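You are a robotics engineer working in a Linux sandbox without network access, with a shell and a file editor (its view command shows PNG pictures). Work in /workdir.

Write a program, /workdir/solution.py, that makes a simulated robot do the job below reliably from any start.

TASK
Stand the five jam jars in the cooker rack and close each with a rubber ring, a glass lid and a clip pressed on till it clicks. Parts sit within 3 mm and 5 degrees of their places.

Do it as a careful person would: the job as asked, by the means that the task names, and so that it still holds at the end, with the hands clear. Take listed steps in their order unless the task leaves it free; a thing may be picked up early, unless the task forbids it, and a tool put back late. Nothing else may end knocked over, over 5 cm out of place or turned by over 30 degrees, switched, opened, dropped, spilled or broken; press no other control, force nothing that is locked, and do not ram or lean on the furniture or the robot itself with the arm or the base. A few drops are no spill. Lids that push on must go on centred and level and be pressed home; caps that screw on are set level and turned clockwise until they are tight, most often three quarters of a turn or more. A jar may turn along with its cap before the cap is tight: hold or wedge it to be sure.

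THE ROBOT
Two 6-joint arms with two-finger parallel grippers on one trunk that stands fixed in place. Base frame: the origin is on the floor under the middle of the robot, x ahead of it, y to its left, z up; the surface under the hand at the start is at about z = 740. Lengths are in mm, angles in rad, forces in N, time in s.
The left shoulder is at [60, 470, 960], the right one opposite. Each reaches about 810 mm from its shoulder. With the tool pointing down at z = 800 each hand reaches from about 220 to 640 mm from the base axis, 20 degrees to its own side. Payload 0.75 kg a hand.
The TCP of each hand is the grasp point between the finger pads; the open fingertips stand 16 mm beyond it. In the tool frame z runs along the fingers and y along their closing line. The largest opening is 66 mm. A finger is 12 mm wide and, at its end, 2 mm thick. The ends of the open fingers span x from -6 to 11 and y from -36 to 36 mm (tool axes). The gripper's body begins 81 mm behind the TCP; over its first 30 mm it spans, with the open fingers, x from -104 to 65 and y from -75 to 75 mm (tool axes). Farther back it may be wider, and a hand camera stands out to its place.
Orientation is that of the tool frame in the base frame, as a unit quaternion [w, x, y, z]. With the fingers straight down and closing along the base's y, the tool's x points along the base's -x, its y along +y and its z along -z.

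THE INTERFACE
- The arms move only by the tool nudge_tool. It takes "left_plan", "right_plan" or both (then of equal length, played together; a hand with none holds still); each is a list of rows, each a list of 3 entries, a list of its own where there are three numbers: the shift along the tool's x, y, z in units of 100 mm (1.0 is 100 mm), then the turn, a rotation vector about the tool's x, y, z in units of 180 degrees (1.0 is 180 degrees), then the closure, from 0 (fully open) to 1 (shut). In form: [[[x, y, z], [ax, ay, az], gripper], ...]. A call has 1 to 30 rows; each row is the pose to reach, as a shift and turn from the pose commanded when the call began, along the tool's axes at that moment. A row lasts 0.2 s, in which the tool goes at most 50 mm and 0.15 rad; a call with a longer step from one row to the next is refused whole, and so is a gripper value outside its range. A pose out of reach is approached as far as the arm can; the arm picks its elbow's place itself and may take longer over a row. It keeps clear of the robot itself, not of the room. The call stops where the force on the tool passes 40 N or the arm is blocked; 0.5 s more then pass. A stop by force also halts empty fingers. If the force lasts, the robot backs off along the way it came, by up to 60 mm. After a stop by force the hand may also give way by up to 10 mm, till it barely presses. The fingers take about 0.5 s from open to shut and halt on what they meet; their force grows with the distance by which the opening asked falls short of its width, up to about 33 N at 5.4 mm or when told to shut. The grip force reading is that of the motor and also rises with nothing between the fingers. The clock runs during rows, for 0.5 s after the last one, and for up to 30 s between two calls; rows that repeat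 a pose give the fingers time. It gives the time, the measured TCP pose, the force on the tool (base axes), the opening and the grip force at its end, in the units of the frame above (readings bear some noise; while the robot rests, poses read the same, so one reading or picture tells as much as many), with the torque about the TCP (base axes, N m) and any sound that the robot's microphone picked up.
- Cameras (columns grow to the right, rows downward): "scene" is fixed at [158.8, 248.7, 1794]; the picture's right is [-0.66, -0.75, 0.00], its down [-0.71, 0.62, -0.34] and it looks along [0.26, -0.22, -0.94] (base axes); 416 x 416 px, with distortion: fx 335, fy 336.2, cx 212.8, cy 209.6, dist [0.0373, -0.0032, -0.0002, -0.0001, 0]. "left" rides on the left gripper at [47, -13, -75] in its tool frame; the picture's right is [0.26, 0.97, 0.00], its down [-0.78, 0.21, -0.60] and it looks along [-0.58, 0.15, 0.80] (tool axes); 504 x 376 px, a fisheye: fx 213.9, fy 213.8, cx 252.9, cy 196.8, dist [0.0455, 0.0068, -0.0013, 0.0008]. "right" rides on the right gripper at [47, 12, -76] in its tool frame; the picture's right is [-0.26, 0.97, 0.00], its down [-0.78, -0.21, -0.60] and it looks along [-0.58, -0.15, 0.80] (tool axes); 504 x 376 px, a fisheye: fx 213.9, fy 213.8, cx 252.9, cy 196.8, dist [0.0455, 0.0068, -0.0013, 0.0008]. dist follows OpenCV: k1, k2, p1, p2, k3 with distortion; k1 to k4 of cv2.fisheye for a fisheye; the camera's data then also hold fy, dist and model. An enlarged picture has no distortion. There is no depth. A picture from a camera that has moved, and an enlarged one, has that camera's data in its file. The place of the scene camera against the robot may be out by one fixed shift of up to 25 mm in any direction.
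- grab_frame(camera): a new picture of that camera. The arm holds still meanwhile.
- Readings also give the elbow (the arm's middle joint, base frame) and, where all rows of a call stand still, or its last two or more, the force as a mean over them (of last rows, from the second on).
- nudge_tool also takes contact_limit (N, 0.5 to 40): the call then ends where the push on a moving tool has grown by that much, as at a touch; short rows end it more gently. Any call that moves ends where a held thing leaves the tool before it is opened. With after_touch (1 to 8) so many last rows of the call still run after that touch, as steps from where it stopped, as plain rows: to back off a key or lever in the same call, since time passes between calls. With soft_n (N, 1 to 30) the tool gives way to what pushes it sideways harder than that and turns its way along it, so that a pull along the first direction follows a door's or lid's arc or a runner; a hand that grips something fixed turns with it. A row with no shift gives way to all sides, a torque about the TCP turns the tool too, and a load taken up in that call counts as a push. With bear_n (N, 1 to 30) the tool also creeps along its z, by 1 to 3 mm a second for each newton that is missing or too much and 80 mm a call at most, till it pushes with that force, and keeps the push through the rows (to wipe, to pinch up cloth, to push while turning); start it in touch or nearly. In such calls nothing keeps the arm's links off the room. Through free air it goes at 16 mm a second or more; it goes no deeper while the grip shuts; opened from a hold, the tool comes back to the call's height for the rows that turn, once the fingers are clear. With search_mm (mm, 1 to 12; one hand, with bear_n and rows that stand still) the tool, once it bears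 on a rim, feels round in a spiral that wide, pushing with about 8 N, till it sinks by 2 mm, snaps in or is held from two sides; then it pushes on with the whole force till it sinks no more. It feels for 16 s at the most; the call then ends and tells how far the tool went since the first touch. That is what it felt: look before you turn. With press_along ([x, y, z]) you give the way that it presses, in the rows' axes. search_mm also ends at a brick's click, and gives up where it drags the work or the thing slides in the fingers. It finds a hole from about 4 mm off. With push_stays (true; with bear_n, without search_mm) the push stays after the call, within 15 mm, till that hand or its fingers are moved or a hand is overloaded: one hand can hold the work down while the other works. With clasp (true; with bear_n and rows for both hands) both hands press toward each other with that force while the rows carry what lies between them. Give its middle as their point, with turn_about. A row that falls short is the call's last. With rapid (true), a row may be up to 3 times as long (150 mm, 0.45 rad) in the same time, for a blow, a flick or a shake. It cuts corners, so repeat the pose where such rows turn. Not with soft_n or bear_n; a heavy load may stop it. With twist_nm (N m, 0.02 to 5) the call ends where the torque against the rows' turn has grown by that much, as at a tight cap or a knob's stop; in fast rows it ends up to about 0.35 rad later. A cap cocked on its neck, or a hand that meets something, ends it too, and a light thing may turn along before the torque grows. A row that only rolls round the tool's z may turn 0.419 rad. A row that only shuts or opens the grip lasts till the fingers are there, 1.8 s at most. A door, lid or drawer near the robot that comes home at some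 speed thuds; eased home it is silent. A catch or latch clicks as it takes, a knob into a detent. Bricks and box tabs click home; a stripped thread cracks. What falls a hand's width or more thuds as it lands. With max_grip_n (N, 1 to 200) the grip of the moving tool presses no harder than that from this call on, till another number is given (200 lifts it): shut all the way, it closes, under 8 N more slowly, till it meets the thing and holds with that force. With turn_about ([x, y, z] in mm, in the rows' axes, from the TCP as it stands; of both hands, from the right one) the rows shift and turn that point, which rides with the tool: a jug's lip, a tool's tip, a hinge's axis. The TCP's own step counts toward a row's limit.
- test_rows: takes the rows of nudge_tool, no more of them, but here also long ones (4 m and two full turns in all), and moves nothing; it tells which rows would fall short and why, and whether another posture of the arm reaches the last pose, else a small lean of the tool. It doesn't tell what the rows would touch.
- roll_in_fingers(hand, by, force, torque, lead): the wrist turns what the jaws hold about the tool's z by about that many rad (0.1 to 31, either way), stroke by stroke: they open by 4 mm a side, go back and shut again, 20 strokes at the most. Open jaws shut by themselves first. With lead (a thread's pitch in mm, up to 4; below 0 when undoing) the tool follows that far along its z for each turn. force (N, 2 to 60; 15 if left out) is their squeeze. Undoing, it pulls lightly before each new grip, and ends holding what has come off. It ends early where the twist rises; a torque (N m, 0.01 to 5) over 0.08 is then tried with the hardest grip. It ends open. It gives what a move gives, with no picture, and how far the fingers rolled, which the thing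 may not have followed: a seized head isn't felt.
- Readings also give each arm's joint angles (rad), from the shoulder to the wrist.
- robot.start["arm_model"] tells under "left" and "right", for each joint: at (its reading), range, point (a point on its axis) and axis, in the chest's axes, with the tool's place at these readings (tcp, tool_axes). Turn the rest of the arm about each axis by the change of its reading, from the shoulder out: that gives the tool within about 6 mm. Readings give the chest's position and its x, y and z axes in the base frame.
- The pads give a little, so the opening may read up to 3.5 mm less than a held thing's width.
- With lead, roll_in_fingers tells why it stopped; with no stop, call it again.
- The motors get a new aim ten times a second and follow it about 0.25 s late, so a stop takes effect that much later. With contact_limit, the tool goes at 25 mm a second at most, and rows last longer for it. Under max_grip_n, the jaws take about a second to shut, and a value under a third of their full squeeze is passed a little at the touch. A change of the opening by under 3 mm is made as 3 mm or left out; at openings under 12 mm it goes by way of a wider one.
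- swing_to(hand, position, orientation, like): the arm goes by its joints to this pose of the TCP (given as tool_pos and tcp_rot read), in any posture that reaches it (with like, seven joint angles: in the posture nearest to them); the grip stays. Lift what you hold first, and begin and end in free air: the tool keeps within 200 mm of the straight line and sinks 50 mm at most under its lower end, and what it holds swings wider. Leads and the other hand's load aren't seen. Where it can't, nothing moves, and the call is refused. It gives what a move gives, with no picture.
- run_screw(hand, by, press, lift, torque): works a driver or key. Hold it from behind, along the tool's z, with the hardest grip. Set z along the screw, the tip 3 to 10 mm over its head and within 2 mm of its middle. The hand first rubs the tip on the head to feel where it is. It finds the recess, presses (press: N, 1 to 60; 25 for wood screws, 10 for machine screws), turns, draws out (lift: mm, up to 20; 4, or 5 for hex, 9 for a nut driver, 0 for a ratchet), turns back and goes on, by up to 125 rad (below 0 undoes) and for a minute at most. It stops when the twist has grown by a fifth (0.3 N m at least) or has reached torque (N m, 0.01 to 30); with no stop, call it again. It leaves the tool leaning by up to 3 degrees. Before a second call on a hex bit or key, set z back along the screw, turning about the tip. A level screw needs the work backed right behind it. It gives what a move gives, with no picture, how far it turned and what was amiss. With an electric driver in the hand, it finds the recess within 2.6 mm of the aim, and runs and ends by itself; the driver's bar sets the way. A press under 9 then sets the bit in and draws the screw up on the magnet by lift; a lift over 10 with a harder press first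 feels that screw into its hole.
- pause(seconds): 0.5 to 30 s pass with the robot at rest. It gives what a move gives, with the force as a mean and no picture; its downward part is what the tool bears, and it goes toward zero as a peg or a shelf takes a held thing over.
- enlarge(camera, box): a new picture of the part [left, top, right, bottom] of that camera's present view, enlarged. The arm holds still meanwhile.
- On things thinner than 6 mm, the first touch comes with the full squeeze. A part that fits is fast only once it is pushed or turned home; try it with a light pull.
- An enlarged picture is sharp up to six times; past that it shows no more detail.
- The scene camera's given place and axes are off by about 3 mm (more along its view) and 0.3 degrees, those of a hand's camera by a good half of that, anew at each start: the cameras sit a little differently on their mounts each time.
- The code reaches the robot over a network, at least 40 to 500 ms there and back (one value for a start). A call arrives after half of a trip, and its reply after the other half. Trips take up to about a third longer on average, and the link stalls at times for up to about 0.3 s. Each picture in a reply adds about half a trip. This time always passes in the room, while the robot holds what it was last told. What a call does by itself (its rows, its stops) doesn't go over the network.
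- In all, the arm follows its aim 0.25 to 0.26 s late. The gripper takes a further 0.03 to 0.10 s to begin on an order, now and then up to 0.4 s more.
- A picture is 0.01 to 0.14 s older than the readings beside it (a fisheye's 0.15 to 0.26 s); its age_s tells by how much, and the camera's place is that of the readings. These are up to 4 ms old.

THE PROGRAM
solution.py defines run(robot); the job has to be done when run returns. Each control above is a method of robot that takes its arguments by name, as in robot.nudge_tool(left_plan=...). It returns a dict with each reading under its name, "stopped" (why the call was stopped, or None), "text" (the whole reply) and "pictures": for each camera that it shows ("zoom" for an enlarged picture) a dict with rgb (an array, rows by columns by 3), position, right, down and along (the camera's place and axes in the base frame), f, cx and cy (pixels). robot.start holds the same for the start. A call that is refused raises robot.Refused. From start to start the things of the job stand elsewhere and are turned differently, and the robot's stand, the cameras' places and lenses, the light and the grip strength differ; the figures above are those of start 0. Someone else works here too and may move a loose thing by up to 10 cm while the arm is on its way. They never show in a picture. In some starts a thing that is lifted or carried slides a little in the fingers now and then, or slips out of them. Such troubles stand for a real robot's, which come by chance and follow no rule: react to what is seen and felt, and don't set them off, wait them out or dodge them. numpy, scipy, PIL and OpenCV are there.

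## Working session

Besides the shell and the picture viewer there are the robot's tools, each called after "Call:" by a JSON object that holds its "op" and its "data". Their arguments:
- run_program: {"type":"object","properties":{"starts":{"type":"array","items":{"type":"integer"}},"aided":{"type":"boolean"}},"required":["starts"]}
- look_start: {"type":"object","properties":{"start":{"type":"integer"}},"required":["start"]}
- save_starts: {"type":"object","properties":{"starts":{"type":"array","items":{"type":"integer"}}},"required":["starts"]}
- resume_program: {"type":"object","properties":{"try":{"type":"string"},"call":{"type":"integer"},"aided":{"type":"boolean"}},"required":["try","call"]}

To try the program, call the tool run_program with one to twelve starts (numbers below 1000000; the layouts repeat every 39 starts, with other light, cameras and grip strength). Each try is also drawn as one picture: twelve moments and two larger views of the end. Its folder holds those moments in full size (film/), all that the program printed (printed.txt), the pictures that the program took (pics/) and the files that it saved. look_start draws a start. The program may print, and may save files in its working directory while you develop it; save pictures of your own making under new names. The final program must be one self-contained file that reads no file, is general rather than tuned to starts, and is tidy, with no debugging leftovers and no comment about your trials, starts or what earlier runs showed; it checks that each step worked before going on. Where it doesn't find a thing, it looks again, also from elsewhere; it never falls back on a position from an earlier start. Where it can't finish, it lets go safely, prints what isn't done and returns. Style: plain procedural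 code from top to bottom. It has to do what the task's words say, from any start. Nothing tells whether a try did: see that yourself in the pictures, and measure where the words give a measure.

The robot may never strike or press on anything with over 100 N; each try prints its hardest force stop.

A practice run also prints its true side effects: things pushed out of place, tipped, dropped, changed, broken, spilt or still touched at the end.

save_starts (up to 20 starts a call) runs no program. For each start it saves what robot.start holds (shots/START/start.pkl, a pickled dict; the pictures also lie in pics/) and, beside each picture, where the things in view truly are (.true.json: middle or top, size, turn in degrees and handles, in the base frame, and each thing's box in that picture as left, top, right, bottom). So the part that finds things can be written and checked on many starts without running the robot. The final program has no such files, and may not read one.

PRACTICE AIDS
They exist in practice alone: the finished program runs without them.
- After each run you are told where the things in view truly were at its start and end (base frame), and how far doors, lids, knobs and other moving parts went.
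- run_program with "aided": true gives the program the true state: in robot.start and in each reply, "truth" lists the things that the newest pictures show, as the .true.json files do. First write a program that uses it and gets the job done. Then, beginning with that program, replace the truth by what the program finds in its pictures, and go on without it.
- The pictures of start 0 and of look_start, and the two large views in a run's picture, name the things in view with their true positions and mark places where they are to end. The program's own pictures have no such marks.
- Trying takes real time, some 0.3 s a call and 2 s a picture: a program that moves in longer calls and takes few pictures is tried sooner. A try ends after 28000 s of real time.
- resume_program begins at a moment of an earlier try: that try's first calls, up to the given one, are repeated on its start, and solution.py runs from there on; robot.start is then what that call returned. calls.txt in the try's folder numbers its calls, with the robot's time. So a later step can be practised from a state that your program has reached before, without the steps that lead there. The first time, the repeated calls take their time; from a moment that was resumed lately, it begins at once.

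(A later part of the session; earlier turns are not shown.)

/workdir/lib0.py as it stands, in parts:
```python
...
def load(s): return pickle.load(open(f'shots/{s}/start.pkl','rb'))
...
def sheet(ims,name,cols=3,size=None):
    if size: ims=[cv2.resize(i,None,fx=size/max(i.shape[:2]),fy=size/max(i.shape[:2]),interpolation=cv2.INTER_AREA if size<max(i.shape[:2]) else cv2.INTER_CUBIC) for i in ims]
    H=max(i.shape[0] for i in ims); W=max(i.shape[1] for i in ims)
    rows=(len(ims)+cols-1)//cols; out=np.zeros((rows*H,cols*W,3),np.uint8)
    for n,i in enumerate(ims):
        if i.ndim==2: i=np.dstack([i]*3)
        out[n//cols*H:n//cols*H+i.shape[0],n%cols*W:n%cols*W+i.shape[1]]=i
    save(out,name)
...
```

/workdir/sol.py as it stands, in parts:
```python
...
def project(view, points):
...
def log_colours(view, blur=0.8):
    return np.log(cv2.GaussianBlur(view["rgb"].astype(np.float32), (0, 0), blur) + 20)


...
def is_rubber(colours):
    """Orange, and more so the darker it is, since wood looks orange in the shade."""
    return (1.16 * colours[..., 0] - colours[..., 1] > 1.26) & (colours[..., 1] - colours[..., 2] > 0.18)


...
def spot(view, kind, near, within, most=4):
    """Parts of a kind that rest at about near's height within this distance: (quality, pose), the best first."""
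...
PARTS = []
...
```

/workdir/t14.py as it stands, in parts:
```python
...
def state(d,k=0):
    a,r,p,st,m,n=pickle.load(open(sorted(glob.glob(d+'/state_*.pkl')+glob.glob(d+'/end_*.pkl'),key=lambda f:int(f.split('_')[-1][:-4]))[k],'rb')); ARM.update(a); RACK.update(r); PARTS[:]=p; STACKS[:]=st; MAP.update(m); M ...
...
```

View /workdir/runs/029_start43/film.png

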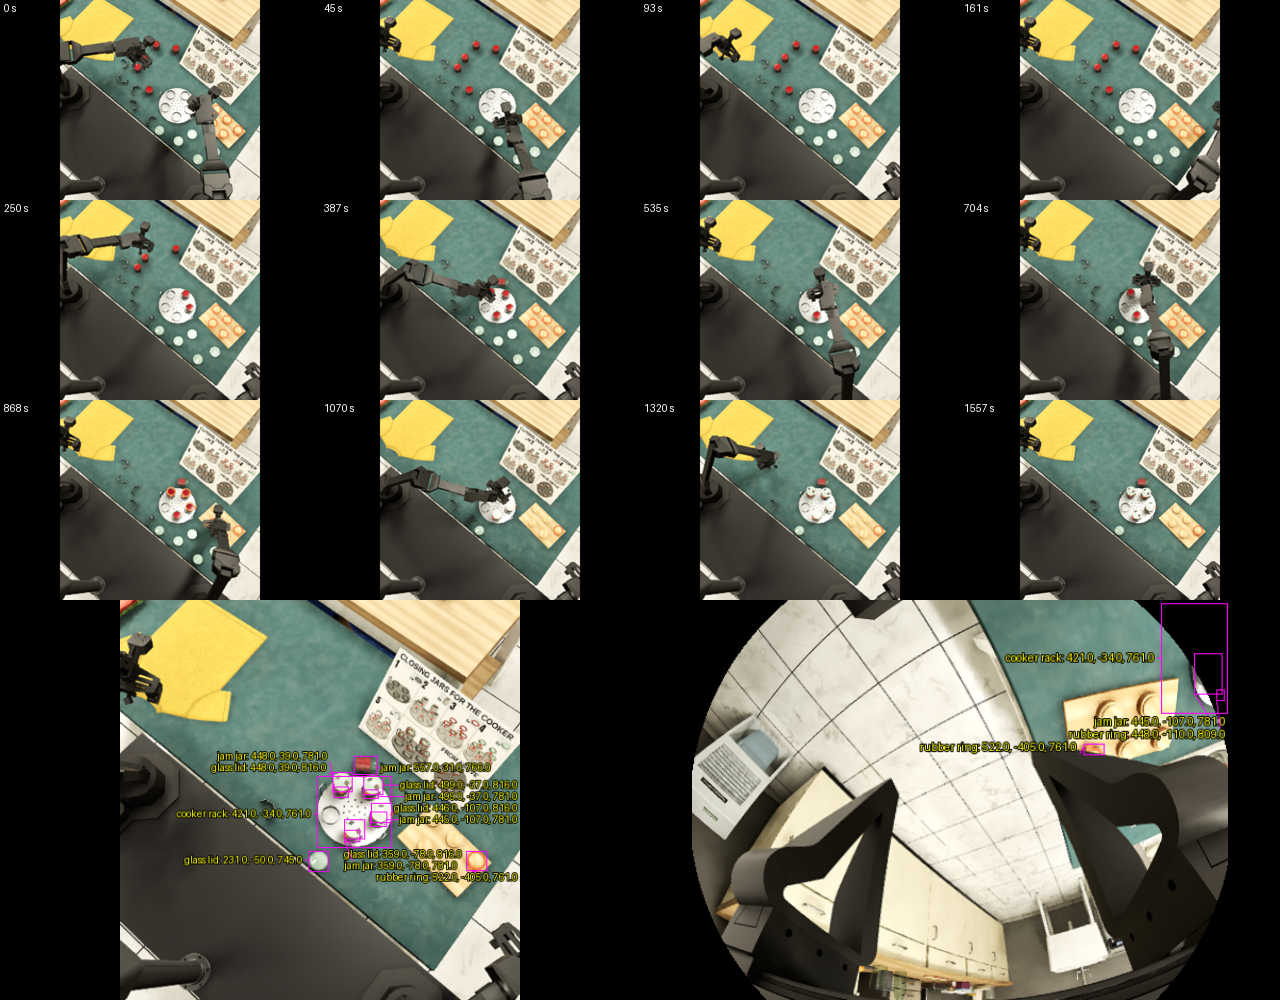

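View /workdir/runs/029_start42/film.png

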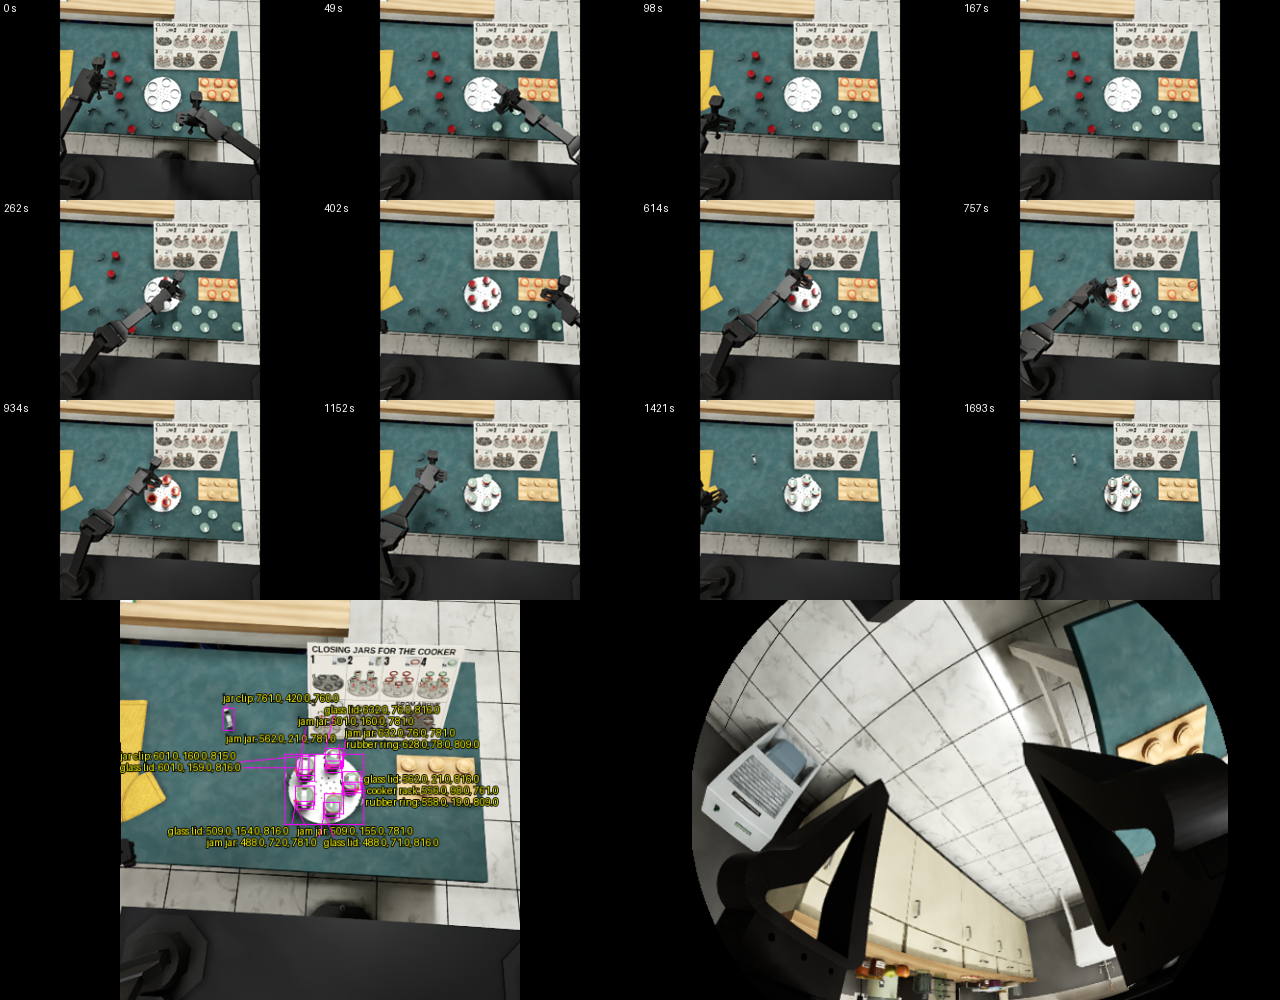

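```bash
cd /workdir && for f in runs/0{1[5-9],2}*_start*/out.txt; do awk -v f=$(basename $(dirname $f)) '/ MOVE /{m=$0} / grip /{g=$0} /held thing left/{print f, substr(m,1,100), "|", substr(g,1,28), "|", substr($0,1,34)} /thud/{print "      thud"}' $f; done 2>/dev/null; for k in jar ring lid clip; do echo $k $(cat runs/02*_start*/out.txt | grep -c "grip $k"); done; cat runs/02*_start*/out.txt | grep " MOVE clip" | awk '{print $6}' | sort | uniq -c; awk -F'[][]' '$2>=251 && $2<=330' runs/029_start43/out.txt | cut -c1-200; grep -c . runs/029_start57/out.txt; grep missing runs/029_start57/out.txt
```

```text
019_start6 [305] MOVE ring right 32 66 2.46 [ 540.6 -286.4  760. ] -> [532.1  25.2 808. ] seat | [317] grip ring 55.2 miss [- | [318] STOP stopped in row 4 (right
019_start6 [305] MOVE ring right 32 66 2.46 [ 540.6 -286.4  760. ] -> [532.1  25.2 808. ] seat | [317] grip ring 55.2 miss [- | [318] TEXT stopped in row 4 (right
019_start6 [321] MOVE ring right 32 66 2.48 [ 614.  -235.8  760. ] -> [532.1  25.2 808. ] seat | [331] grip ring 54.9 miss [1 | [332] STOP stopped in row 4 (right
019_start6 [321] MOVE ring right 32 66 2.48 [ 614.  -235.8  760. ] -> [532.1  25.2 808. ] seat | [331] grip ring 54.9 miss [1 | [332] TEXT stopped in row 4 (right
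019_start6 [345] MOVE ring right 20 66 1.48 [ 532.  -201.2  759.6] -> [484.7 -51.9 808. ] seat | [331] grip ring 54.9 miss [1 | [356] STOP stopped in row 3 (right
019_start6 [345] MOVE ring right 20 66 1.48 [ 532.  -201.2  759.6] -> [484.7 -51.9 808. ] seat | [331] grip ring 54.9 miss [1 | [356] TEXT stopped in row 3 (right
019_start6 [361] MOVE ring right 20 66 1.59 [ 541.3 -286.8  759.4] -> [484.7 -51.9 808. ] seat | [372] grip ring 54.9 miss [  | [373] STOP stopped in row 4 (right
019_start6 [361] MOVE ring right 20 66 1.59 [ 541.3 -286.8  759.4] -> [484.7 -51.9 808. ] seat | [372] grip ring 54.9 miss [  | [373] TEXT stopped in row 4 (right
019_start6 [376] MOVE ring right 20 66 1.6 [ 531.9 -201.2  759.2] -> [484.7 -51.9 808. ] seat | [389] grip ring 54.9 miss [  | [390] STOP stopped in row 5 (right
019_start6 [376] MOVE ring right 20 66 1.6 [ 531.9 -201.2  759.2] -> [484.7 -51.9 808. ] seat | [389] grip ring 54.9 miss [  | [390] TEXT stopped in row 5 (right
019_start6 [398] MOVE ring right 20 66 1.59 [ 623.9 -323.1  759. ] -> [484.7 -51.9 808. ] seat | [408] grip ring 55.2 miss [  | [409] STOP stopped in row 5 (right
019_start6 [398] MOVE ring right 20 66 1.59 [ 623.9 -323.1  759. ] -> [484.7 -51.9 808. ] seat | [408] grip ring 55.2 miss [  | [409] TEXT stopped in row 5 (right
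019_start6 [417] MOVE ring right 43 66 3.88 [ 541. -286.  759.] -> [474.   93.5 808. ] seat | [427] grip ring 55.2 miss [1 | [428] STOP stopped in row 4 (right
019_start6 [417] MOVE ring right 43 66 3.88 [ 541. -286.  759.] -> [474.   93.5 808. ] seat | [427] grip ring 55.2 miss [1 | [428] TEXT stopped in row 4 (right
019_start6 [431] MOVE ring right 43 66 3.81 [ 540.1 -289.6  759.5] -> [474.   93.5 808. ] seat | [441] grip ring 55.2 miss [  | [442] STOP stopped in row 4 (right
019_start6 [431] MOVE ring right 43 66 3.81 [ 540.1 -289.6  759.5] -> [474.   93.5 808. ] seat | [441] grip ring 55.2 miss [  | [442] TEXT stopped in row 4 (right
019_start6 [445] MOVE ring right 43 66 3.85 [ 540.  -289.5  759.3] -> [474.   93.5 808. ] seat | [457] grip ring 55.2 miss [  | [458] STOP stopped in row 4 (right
019_start6 [445] MOVE ring right 43 66 3.85 [ 540.  -289.5  759.3] -> [474.   93.5 808. ] seat | [457] grip ring 55.2 miss [  | [458] TEXT stopped in row 4 (right
019_start6 [461] MOVE ring right 43 66 3.87 [ 539.8 -289.7  759.2] -> [474.   93.5 808. ] seat | [472] grip ring 55.2 miss [1 | [473] STOP stopped in row 5 (right
019_start6 [461] MOVE ring right 43 66 3.87 [ 539.8 -289.7  759.2] -> [474.   93.5 808. ] seat | [472] grip ring 55.2 miss [1 | [473] TEXT stopped in row 5 (right
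019_start6 [476] MOVE ring right 43 66 3.84 [ 541.7 -291.4  759.2] -> [474.   93.5 808. ] seat | [488] grip ring 55.2 miss [0 | [489] STOP stopped in row 4 (right
019_start6 [476] MOVE ring right 43 66 3.84 [ 541.7 -291.4  759.2] -> [474.   93.5 808. ] seat | [488] grip ring 55.2 miss [0 | [489] TEXT stopped in row 4 (right
019_start6 [502] MOVE ring right 20 66 1.32 [ 611.4 -238.9  759.8] -> [396.3 -29.  808. ] seat | [513] grip ring 55.2 miss [  | [514] STOP stopped in row 4 (right
019_start6 [502] MOVE ring right 20 66 1.32 [ 611.4 -238.9  759.8] -> [396.3 -29.  808. ] seat | [513] grip ring 55.2 miss [  | [514] TEXT stopped in row 4 (right
019_start6 [517] MOVE ring right 20 66 1.26 [ 611.2 -239.   759.9] -> [396.3 -29.  808. ] seat | [527] grip ring 55.2 miss [0 | [528] STOP stopped in row 5 (right
019_start6 [517] MOVE ring right 20 66 1.26 [ 611.2 -239.   759.9] -> [396.3 -29.  808. ] seat | [527] grip ring 55.2 miss [0 | [528] TEXT stopped in row 5 (right
019_start6 [541] MOVE ring right 20 66 1.57 [ 612.2 -240.6  758.9] -> [390.7  58.3 808. ] seat | [527] grip ring 55.2 miss [0 | [551] STOP stopped in row 3 (right
019_start6 [541] MOVE ring right 20 66 1.57 [ 612.2 -240.6  758.9] -> [390.7  58.3 808. ] seat | [527] grip ring 55.2 miss [0 | [551] TEXT stopped in row 3 (right
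019_start6 [587] MOVE ring right 20 66 1.61 [ 622.6 -326.7  758.8] -> [390.7  58.3 808. ] seat | [577] grip ring 54.0 miss [  | [597] STOP stopped in row 3 (right
019_start6 [587] MOVE ring right 20 66 1.61 [ 622.6 -326.7  758.8] -> [390.7  58.3 808. ] seat | [577] grip ring 54.0 miss [  | [597] TEXT stopped in row 3 (right
020_start6  | [293] grip 54.0 2.6 | [295] STOP stopped in row 5 (right
020_start6  | [293] grip 54.0 2.6 | [295] TEXT stopped in row 5 (right
020_start6  | [322] grip 55.7 5.5 | [324] STOP stopped in row 5 (right
020_start6  | [322] grip 55.7 5.5 | [324] TEXT stopped in row 5 (right
020_start6  | [349] grip 55.2 9.4 | [351] STOP stopped in row 5 (right
020_start6  | [349] grip 55.2 9.4 | [351] TEXT stopped in row 5 (right
021_start6  | [322] grip 55.7 5.4 | [328] STOP stopped in row 4 (right
021_start6  | [322] grip 55.7 5.4 | [328] TEXT stopped in row 4 (right
021_start6  | [403] grip 55.2 5.7 | [405] STOP stopped in row 4 (right
021_start6  | [403] grip 55.2 5.7 | [405] TEXT stopped in row 4 (right
021_start6  | [403] grip 55.2 5.7 | [407] STOP stopped in row 3 (right
021_start6  | [403] grip 55.2 5.7 | [407] TEXT stopped in row 3 (right
023_start0 [248] MOVE jar left 43 66 2.38 [745.6 394.  740. ] -> [422.9  31.2 748. ] seat | [260] grip jar 55.1 miss [-0 | [261] STOP stopped in row 7 (left 
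023_start2 [230] MOVE jar left 20 66 0.13 [444.1   4.2 748.2] -> [441.8   5.3 748. ] seat | [240] grip jar 54.8 miss [-0 | [243] STOP stopped in row 4 (left 
023_start2 [337] MOVE ring right 20 26 4.06 [ 563.7 -202.3  760. ] -> [443.6   3.4 808. ] seat | [350] grip ring 10.6 miss [- | [354] STOP stopped (right hand): t
023_start2 [394] MOVE ring left 20 26 0.66 [444.6   3.8 807.6] -> [535.7 115.8 808. ] seat | [410] grip ring 10.8 miss [- | [413] STOP stopped in row 5 (left 
023_start4 [254] MOVE jar left 32 66 1.67 [714.2 181.8 740. ] -> [359.4   4.8 748. ] seat | [267] grip jar 54.7 miss [ 0 | [270] STOP stopped in row 4 (left 
023_start4 [382] MOVE ring right 20 26 0.93 [ 534.7 -252.4  760. ] -> [494.2 -50.3 808. ] seat | [395] grip ring 11.8 miss [0 | [409] STOP stopped in row 3 (right
      thud
023_start6 [3376] MOVE clip left -40 66 1.71 [478.  369.2 740.8] -> [397.   60.5 821.4] seat | [3386] grip clip 61.3 miss [ | [3390] STOP stopped (left hand): t
      thud
026_start1 [491] MOVE lid right 32 66 0.62 [ 368.3 -222.5  740. ] -> [583.  -88.2 810. ] seat | [502] grip lid 54.5 miss [ 2 | [504] STOP stopped in row 8 (right
026_start2 [378] MOVE ring right 20 30 1.29 [ 483.5 -330.6  760. ] -> [449.8  93.  808. ] seat | [389] grip ring 11.6 miss [- | [391] STOP stopped in row 4 (right
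026_start4 [331] MOVE ring right 8 30 0.78 [ 432.1 -362.5  760. ] -> [491.9 -48.5 808. ] seat | [342] grip ring 11.5 miss [- | [345] STOP stopped (right hand): t
027_start14 [390] MOVE ring right 8 30 0.36 [ 539.8 -287.2  760. ] -> [413.8 -83.6 808. ] seat | [403] grip ring 11.8 miss [- | [405] STOP stopped in row 4 (right
027_start17 [311] MOVE ring right 8 30 0.86 [ 556.7 -366.6  760. ] -> [526.2 -70.2 808. ] seat | [323] grip ring 11.6 miss [- | [325] STOP stopped in row 7 (right
027_start17 [386] MOVE ring right 8 30 0.54 [ 477.4 -326.5  760. ] -> [ 470.4 -138.3  808. ] seat | [398] grip ring 11.6 miss [- | [401] STOP stopped (right hand): t
029_start42 [360] MOVE ring left 32 32 1.75 [469.1  84.9 807.9] -> [612.4  86.7 808. ] seat | [374] grip ring 11.0 miss [- | [375] STOP stopped in row 6 (left 
029_start42 [416] MOVE ring right 32 32 5.01 [ 625.7 -322.2  760. ] -> [466.4  82.3 808. ] seat | [431] grip ring 12.2 miss [1 | [433] STOP stopped in row 5 (right
029_start42 [906] MOVE clip left 48 17 9.17 [763.1 520.6 740. ] -> [330. 280. 740.] relay | [919] grip clip 1.1 miss [1. | [921] STOP stopped in row 4 (left 
029_start43 [196] MOVE jar left 20 66 0.17 [542.1 305.3 740. ] -> [347.6 -84.8 748. ] seat | [208] grip jar 54.8 miss [ 1 | [211] STOP stopped (left hand): th
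      thud
jar 212
ring 237
lid 224
clip 383
      2 
    110 17
     12 18
      3 327.3,
    339 66
[251]   sight jar 0.81 [ 1.6 -0.7 -0.1] deg [0. 0. 0.]
[251] MOVE jar left 20 66 0.56 [670.1 204.6 740. ] -> [440.5  25.9 748. ] seat
[256]   sight jar 0.56 [ 23.1 -15.1   1.5] deg [0. 0. 0.]
[262] rack seen [-0.2  0.4  0. ] -0.01
[262] MOVE jar left 32 66 3.26 [693.2 189.4 741.5] -> [440.5  25.9 748. ] seat
[268]   sight jar 0.8 [16.7 -7.5 -0.9] deg [0. 0. 0.]
[274] rack seen [0.1 0.5 0. ] -0.08
[274] MOVE jar left 32 66 1.39 [709.7 182.5 740. ] -> [440.5  25.9 748. ] seat
[280]   sight jar 0.77 [ 0.9 -1.2  0.2] deg [0. 0. 0.]
[286] grip jar 54.8 miss [ 1.3 -0.6 -1. ] F [ 1.4 -0.5  3.3] 12.32
[294]   held jar 0.85 [ 1.  -0.2 -0.5] deg [-0.   0.4  0.3]
[294]   under socket 0.69 [-0.3  0.4  0. ] deg [0. 0. 0.]
[300] down True miss [1.1 0.3 1.8] F [ 0.4 -0.7  2.5] 54.8
[303]   sight jar 0.79 [1.6 0.7 0.3] deg [ 0.  0. 15.]
[303] MOVE jar left 32 66 1.52 [709.9 181.9 740.6] -> [353.8   4.3 748. ] seat
[308]   sight jar 0.12 [-0.1 -5.3  3.2] deg [10.7 -8.1 -0.5]
[317] rack seen [-0.2  0.1  0. ] 0.07
[317]   sight jar 0.77 [-1.3 -3.9 -3.2] deg [14.9 -4.1  0.4]
228
[138] missing [0, 1, 0, 0] {'centre': array([487.4,  -0.4, 748. ]), 'yaw': np.float64(-1.4311699866353502)}
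```

```bash
cd /workdir && cat show.py show2.py lib0.py t14.py; python3 - <<'E'
import pickle
for s in (42,43):
    V=pickle.load(open(f'runs/029_start{s}/views.pkl','rb'))
    print(s,[(v['call'],v['tag']) for v in V if v['tag']=='again'][:60])
E
```

```text
import pickle,sys
from sol import *
from lib0 import *
run=lastrun() if sys.argv[1]=='-' else 'runs/'+sys.argv[1]
V=pickle.load(open(run+'/views.pkl','rb')); ims=[]
sel=[v for c in sys.argv[4:] for v in V if (int(c.split(':')[0])<=v['call']<=int(c.split(':')[-1]))]
for v in sel:
    im=v['rgb'].copy()
    for kind,pose in v.get('fits',[]):
        for p in project(v,placed(pose,solid_outline(kind,(v["place"]-pose[0])@pose[1])[0][::3])): cv2.circle(im,tuple(np.int32(np.clip(p,-9,999).round())),1,(0,0,255),-1)
    cv2.putText(im,f"{v['call']} {v['tag']}",(5,22),0,.7,(255,255,0),2); ims.append(im)
sheet(ims,'a',int(sys.argv[2]),int(sys.argv[3]))
import pickle,sys
from sol import *
from lib0 import *
ims=[]; C={}
for a in sys.argv[3:]:
    r,c=a.split('/'); r='runs/0'+r.replace('_','_start')
    if r not in C: C[r]=pickle.load(open(r+'/views.pkl','rb'))
    for v in C[r]:
        if int(c.split(':')[0])<=v['call']<=int(c.split(':')[-1]):
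            im=v['rgb'].copy()
            for kind,pose in v.get('fits',[]):
                for p in project(v,placed(pose,solid_outline(kind,(v["place"]-pose[0])@pose[1])[0][::3])): cv2.circle(im,tuple(np.int32(np.clip(p,-9,999).round())),1,(0,0,255),-1)
            cv2.putText(im,f"{a.split('/')[0]} {v['call']} {v['tag']}",(5,22),0,.7,(255,255,0),2); ims.append(im)
sheet(ims,'a',int(sys.argv[1]),int(sys.argv[2]))
import pickle, json, numpy as np, cv2
from PIL import Image
def load(s): return pickle.load(open(f'shots/{s}/start.pkl','rb'))
def up(a,k): return cv2.resize(a,None,fx=k,fy=k,interpolation=cv2.INTER_CUBIC)
def save(a,n): Image.fromarray(a).save(f'/workdir/v/{n}.png')
import glob
def lastrun(k=-1): return sorted(glob.glob('/workdir/runs/*'))[k]
def sheet(ims,name,cols=3,size=None):
    if size: ims=[cv2.resize(i,None,fx=size/max(i.shape[:2]),fy=size/max(i.shape[:2]),interpolation=cv2.INTER_AREA if size<max(i.shape[:2]) else cv2.INTER_CUBIC) for i in ims]
    H=max(i.shape[0] for i in ims); W=max(i.shape[1] for i in ims)
    rows=(len(ims)+cols-1)//cols; out=np.zeros((rows*H,cols*W,3),np.uint8)
    for n,i in enumerate(ims):
        if i.ndim==2: i=np.dstack([i]*3)
        out[n//cols*H:n//cols*H+i.shape[0],n%cols*W:n%cols*W+i.shape[1]]=i
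    save(out,name)
def rd(f): return np.array(Image.open(f).convert('RGB'))
import pickle,sys,glob
from sol import *
from lib0 import *
from t12 import plan_picture
def state(d,k=0):
    a,r,p,st,m,n=pickle.load(open(sorted(glob.glob(d+'/state_*.pkl')+glob.glob(d+'/end_*.pkl'),key=lambda f:int(f.split('_')[-1][:-4]))[k],'rb')); ARM.update(a); RACK.update(r); PARTS[:]=p; STACKS[:]=st; MAP.update(m); MAP["stands"]=m.get("stands") or [q["pose"][0] for q in p if q["pose"][0][2]>750 and q["pose"][0][2]<770]; [(q.setdefault('misfits',0),q.setdefault('seated',False)) for q in PARTS]; return n
if __name__=='__main__':
  ims=[]
  for d in sys.argv[1:]:
    d='runs/'+d; state(d); ims.append(plan_picture([v for v in pickle.load(open(d+'/views.pkl','rb')) if v['tag']=='survey']))
    print(d,[(p['kind'],p['pose'][0].round(),round(p['quality'],2)) for p in PARTS if p['quality']<.75])
  sheet(ims,'a',2)
42 [(381, 'again'), (384, 'again'), (387, 'again'), (390, 'again'), (439, 'again'), (442, 'again'), (445, 'again'), (450, 'again'), (550, 'again'), (644, 'again'), (927, 'again'), (930, 'again'), (933, 'again'), (936, 'again'), (939, 'again'), (942, 'again'), (945, 'again'), (948, 'again'), (951, 'again'), (954, 'again'), (957, 'again'), (960, 'again'), (963, 'again'), (966, 'again'), (971, 'again'), (974, 'again'), (977, 'again'), (980, 'again'), (983, 'again'), (986, 'again'), (989, 'again'), (992, 'again'), (997, 'again'), (1000, 'again'), (1003, 'again'), (1006, 'again'), (1009, 'again'), (1012, 'again'), (1015, 'again'), (1018, 'again'), (1021, 'again'), (1024, 'again'), (1027, 'again'), (1030, 'again'), (1035, 'again'), (1038, 'again'), (1041, 'again'), (1044, 'again'), (1047, 'again'), (1050, 'again'), (1053, 'again'), (1056, 'again'), (1059, 'again'), (1064, 'again'), (1067, 'again'),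 (1070, 'again'), (1073, 'again'), (1076, 'again'), (1079, 'again'), (1082, 'again')]
43 [(215, 'again'), (220, 'again'), (262, 'again'), (274, 'again'), (312, 'again'), (317, 'again'), (322, 'again'), (325, 'again'), (328, 'again'), (331, 'again'), (334, 'again'), (337, 'again'), (340, 'again'), (343, 'again'), (348, 'again'), (351, 'again'), (359, 'again'), (362, 'again'), (367, 'again'), (372, 'again'), (375, 'again'), (383, 'again'), (386, 'again'), (391, 'again'), (396, 'again'), (399, 'again'), (407, 'again'), (410, 'again'), (415, 'again'), (420, 'again'), (423, 'again'), (431, 'again'), (434, 'again'), (439, 'again'), (444, 'again'), (447, 'again'), (455, 'again'), (458, 'again'), (463, 'again'), (468, 'again'), (471, 'again'), (483, 'again'), (486, 'again'), (491, 'again'), (496, 'again'), (499, 'again'), (507, 'again'), (510, 'again'), (515, 'again'), (520, 'again'), (523, 'again'), (531, 'again'), (534, 'again'), (539, 'again'), (544, 'again'), (547, 'again'), (1001, 'again'), (1011, 'again'), (1016, 'again'), (1026, 'again')]
```

```bash
cd /workdir && python3 show2.py 4 320 29_43/201 29_43/215 29_43/220 29_43/256 29_43/262 29_43/268 29_43/274 29_43/317 29_42/913 29_42/927 29_42/933 29_42/936
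```

```text
(no output)
```

View /workdir/v/a.png

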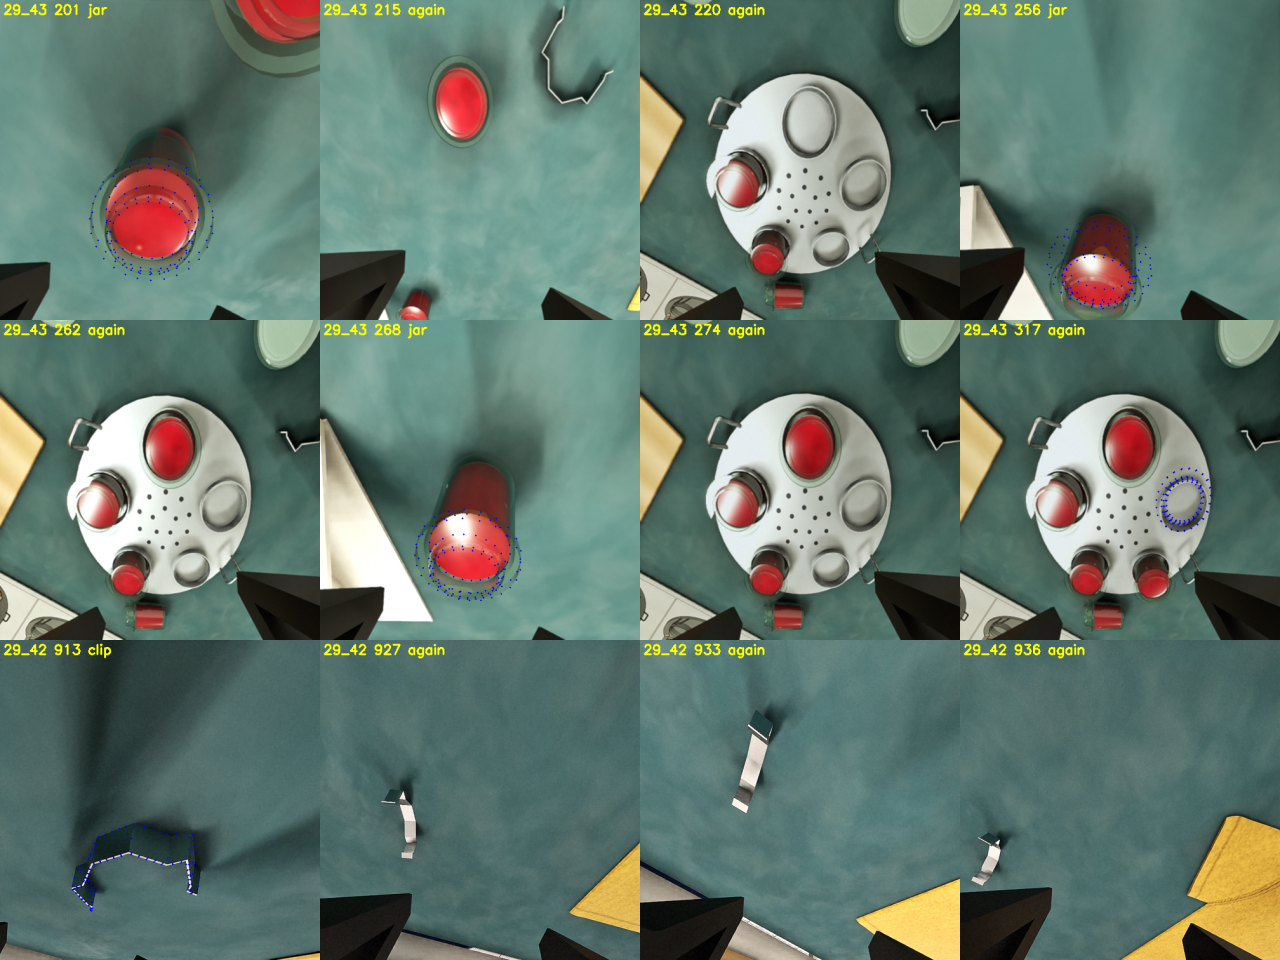

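```bash
cd /workdir && cat t37.py; OMP_NUM_THREADS=1 timeout 300 python3 t37.py 029 | tail -30; grep -v "stray 0\.[0-2]" runs/029_start57/out.txt | awk -F'[][]' '$2>=130 && $2<=330' | cut -c1-150 | head -30; grep -h "left clip" runs/029*/out.txt | awk '{print $4}' | sort | head -5
```

```text
import glob,re,numpy as np,sys
num=lambda s:[float(x) for x in re.findall(r'-?\d+\.?\d*',s)]
for d in sorted(glob.glob('runs/'+sys.argv[1]+'_start*')):
    L=open(d+'/out.txt').read().split('\n')
    for i,l in enumerate(L):
        if ' sight ' in l:
            n=num(l)
            if n[1]<.66 or np.linalg.norm(n[2:4])>6: print(d[5:],l,'|',L[i-1][:70])
        if 'missing' in l and '[0, 0, 0, 0]' not in l: print(d[5:],l[:60])
029_start39 [425]   sight lid 0.02 [-1.6  0.1 -0.7] deg [0. 0. 0.] | [420] MOVE lid right 32 66 1.05 [ 675.9 -345.   740. ] -> [517.3  47.1
029_start41 [144]   sight jar 0.2 [-3.2  1.8  1.6] deg [ 18.3 -18.8   0. ] | [138] MOVE jar left 43 66 1.64 [411.2 297.5 740. ] -> [524.7 -28.1 748
029_start43 [256]   sight jar 0.56 [ 23.1 -15.1   1.5] deg [0. 0. 0.] | [251] MOVE jar left 20 66 0.56 [670.1 204.6 740. ] -> [440.5  25.9 748
029_start43 [268]   sight jar 0.8 [16.7 -7.5 -0.9] deg [0. 0. 0.] | [262] MOVE jar left 32 66 3.26 [693.2 189.4 741.5] -> [440.5  25.9 748
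029_start43 [308]   sight jar 0.12 [-0.1 -5.3  3.2] deg [10.7 -8.1 -0.5] | [303] MOVE jar left 32 66 1.52 [709.9 181.9 740.6] -> [353.8   4.3 748
029_start43 [355]   sight jar 0.29 [ 0.2 -2.2  1.1] deg [0. 0. 0.] | [351] MOVE jar right 32 66 1.46 [544.3  -3.6 740. ] -> [353.8   4.3 74
029_start43 [379]   sight jar 0.52 [-18.   11.1  -0.4] deg [0. 0. 0.] | [375] MOVE jar right 32 66 1.37 [542.7  -7.8 740. ] -> [353.8   4.3 74
029_start43 [403]   sight jar 0.53 [-16.5   9.5  -0.4] deg [0. 0. 0.] | [399] MOVE jar right 32 66 1.59 [542.3  -6.4 740. ] -> [353.8   4.3 74
029_start43 [427]   sight jar 0.3 [ 0.1 -2.2  1.1] deg [0. 0. 0.] | [423] MOVE jar right 32 66 1.56 [544.5  -3.4 740. ] -> [353.8   4.3 74
029_start43 [451]   sight jar 0.31 [ 1.4 -3.8  0.9] deg [0. 0. 0.] | [447] MOVE jar right 32 66 2.45 [544.4  -3.7 740. ] -> [353.8   4.3 74
029_start43 [477]   sight jar 0.15 [-0.6 -0.3 -0.3] deg [0. 0. 0.] | [471] MOVE jar left 43 66 3.5 [545.2  -6.  740. ] -> [353.8   4.3 748.
029_start43 [503]   sight jar 0.27 [ 0.6 -3.   2.2] deg [0. 0. 0.] | [499] MOVE jar right 32 66 3.34 [544.3  -3.1 740. ] -> [353.8   4.3 74
029_start43 [527]   sight jar 0.36 [-2.6 -1.  -0.9] deg [0. 0. 0.] | [523] MOVE jar right 43 66 4.07 [542.5  -7.  740. ] -> [353.8   4.3 74
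029_start43 [997]   sight jar 0.56 [-15.8  11.1  -1.7] deg [0. 0. 0.] | [990] MOVE jar right 32 66 1.92 [542.2  -6.2 740. ] -> [353.8   4.3 74
029_start43 [1007]   sight jar 0.26 [ 0.2  0.5 -0.6] deg [0. 0. 0.] | [1001] MOVE jar left 20 66 3.83 [526.4   4.9 738.3] -> [353.8   4.3 74
029_start43 [1022]   sight jar 0.5 [ 1.9 -1.1 -1.2] deg [-3.   6.5 -0.1] | [1016] MOVE jar left 20 66 2.32 [528.4  23.7 740. ] -> [353.8   4.3 74
029_start43 [1037]   sight jar 0.52 [ 1.2 -0.   1.7] deg [0. 0. 0.] | [1031] MOVE jar left 20 66 2.33 [528.2  26.1 740. ] -> [353.8   4.3 74
029_start43 [1052]   sight jar 0.5 [1.4 0.  1.3] deg [0. 0. 0.] | [1046] MOVE jar left 20 66 3.32 [528.8  26.3 740. ] -> [353.8   4.3 74
029_start43 [1067]   sight jar 0.52 [ 2.3 -0.9  0. ] deg [0. 0. 0.] | [1061] MOVE jar left 20 66 2.8 [528.4  26.2 740. ] -> [353.8   4.3 748
029_start43 [1082]   sight jar 0.3 [ 0.6  0.8 -1.2] deg [0. 0. 0.] | [1076] MOVE jar left 43 66 3.81 [528.4  26.2 740. ] -> [353.8   4.3 74
029_start43 [1097]   sight jar 0.49 [-2.9 -2.  -0.7] deg [0. 0. 0.] | [1091] MOVE jar left 32 66 4.36 [528.1  26.8 740. ] -> [353.8   4.3 74
029_start43 [1112]   sight jar 0.52 [ 1.6 -1.   1.7] deg [0. 0. 0.] | [1106] MOVE jar left 20 66 3.27 [528.3  27.1 740. ] -> [353.8   4.3 74
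029_start44 [195]   sight jar 0.03 [-2.3 -0.2 -0.5] deg [0. 0. 0.] | [188] MOVE jar left 20 66 3.42 [547.3 310.4 740. ] -> [390.  80. 740.]
029_start57 [138] missing [0, 1, 0, 0] {'centre': array([487.4,  -0.4, 7
029_start57 [241]   sight ring 1.02 [ 4.   7.7 -6. ] deg [0. 0. 0.] | [235] stray 0.31 [ 590.6 -190.6  762.1]
029_start57 [301]   sight jar 0.2 [-2.6  0.1 -1.4] deg [0. 0. 0.] | [296] MOVE jar left 20 66 0.19 [592.7 212.3 740. ] -> [432.8 -53.2 748
[138] missing [0, 1, 0, 0] {'centre': array([487.4,  -0.4, 748. ]), 'yaw': np.float64(-1.4311699866353502)}
[162] stray 0.57 [888.6  68.4 719.9]
[170] stray 0.6 [839.1  30.4 682.1]
[185] stray 0.34 [ 585.5 -220.8  807.8]
[235] stray 0.31 [ 590.6 -190.6  762.1]
[241]   sight ring 1.02 [ 4.   7.7 -6. ] deg [0. 0. 0.]
[241]    cover 0.44 tilt 0.0
[241] kept state
[241] kept state
[241] MOVE jar right 20 66 0.44 [302.4 105.9 740. ] -> [520.7 -68.7 748. ] seat
[245]   sight jar 0.85 [ 0.1 -0.1  0.4] deg [0. 0. 0.]
[251] grip jar 54.7 miss [0.7 0.8 1.2] F [-0.3 -1.1  4. ] 12.57
[257]   held jar 0.9 [ 0.5 -0.8  0.2] deg [-0.4  0.1 -0. ]
[257]   under socket 0.74 [0.7 0.4 0. ] deg [0. 0. 0.]
[262] down True miss [0.2 0.6 1.9] F [ 0.8  0.2 -0.1] 54.7
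[265]   sight jar 0.82 [ 0.7  0.8 -0. ] deg [0. 0. 0.]
[265] MOVE jar left 32 66 0.9 [631.7 466.3 740. ] -> [562.7  10.2 748. ] seat
[272]   sight jar 0.88 [ 0.7 -0.  -0.2] deg [0. 0. 0.]
[278] grip jar 54.7 miss [ 0.2 -0.5  0.6] F [0.4 0.1 2.7] 12.76
[286]   held jar 0.85 [-0.5 -0.3  0.2] deg [ 0.1  0.  -0.1]
[286]   under socket 0.69 [-0.3 -0.   0. ] deg [0. 0. 0.]
[293] down True miss [ 1.2 -0.4  1.2] F [0.1 0.1 0.1] 54.7
[296]   sight jar 0.87 [ 1.5 -0.5  0.1] deg [  0.   0. -75.]
[296] MOVE jar left 20 66 0.19 [592.7 212.3 740. ] -> [432.8 -53.2 748. ] seat
[301]   sight jar 0.2 [-2.6  0.1 -1.4] deg [0. 0. 0.]
[310] rack seen [-0.1 -0.3  0. ] -0.22
[310] MOVE jar left 20 66 0.17 [578.2 266.5 740. ] -> [432.8 -53.2 748. ] seat
[316]   sight jar 0.81 [ 0.5 -0.   0. ] deg [0. 0. 0.]
[324] grip jar 54.7 miss [-0.5  0.9 -1.3] F [0.1 0.3 3.1] 13.09
0.83
0.84
0.84
0.85
0.85
```

```bash
cd /workdir && OMP_NUM_THREADS=1 timeout 300 python3 - <<'E'
from t14 import *
state('runs/029_start57',0)
print([(p['kind'],p['pose'][0].round(),round(p['quality'],2)) for p in PARTS if p['kind']=='ring'])
V=[v for v in pickle.load(open('runs/029_start57/views.pkl','rb')) if v['tag']=='survey']
print([v['call'] for v in V])
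ims=[]
for v in V[:21]:
    px=project(v,np.array([560.,-280,760])); 
    if 0<px[0]<v['rgb'].shape[1] and 0<px[1]<v['rgb'].shape[0]:
        im=v['rgb'].copy(); f=spot(v,'ring',np.array([560.,-280,760]),170,6)
        print(v['call'],[(round(q,2),p[0].round()) for q,p in f])
        im[is_rubber(log_colours(v))]=(255,0,255)
        ims+= [v['rgb'],im]
sheet(ims,'a',4,320)
E
```

```text
[('ring', array([ 597., -269.,  760.]), 0.97), ('ring', array([ 601., -354.,  760.]), 0.97), ('ring', array([ 520., -315.,  760.]), 0.97), ('ring', array([ 515., -231.,  760.]), 0.97), ('ring', array([ 595., -183.,  756.]), 1.5)]
[76, 79, 82, 85, 88, 91, 94, 97, 100, 103, 106, 109, 114, 117, 120, 123, 126, 129, 132, 135, 138, 143, 148, 151, 156, 159, 162, 165, 170, 173, 176, 179, 182, 185, 188, 191, 196, 199, 202, 207, 212, 215, 218, 221, 224, 227, 232, 235, 238, 241]
123 [(0.97, array([ 597., -269.,  760.])), (0.97, array([ 593., -183.,  760.])), (0.97, array([ 601., -354.,  760.]))]
126 [(0.97, array([ 517., -229.,  760.])), (0.97, array([ 521., -314.,  760.]))]
132 []
135 [(0.97, array([ 520., -315.,  760.])), (0.95, array([ 601., -354.,  760.])), (0.88, array([ 596., -269.,  760.]))]
```

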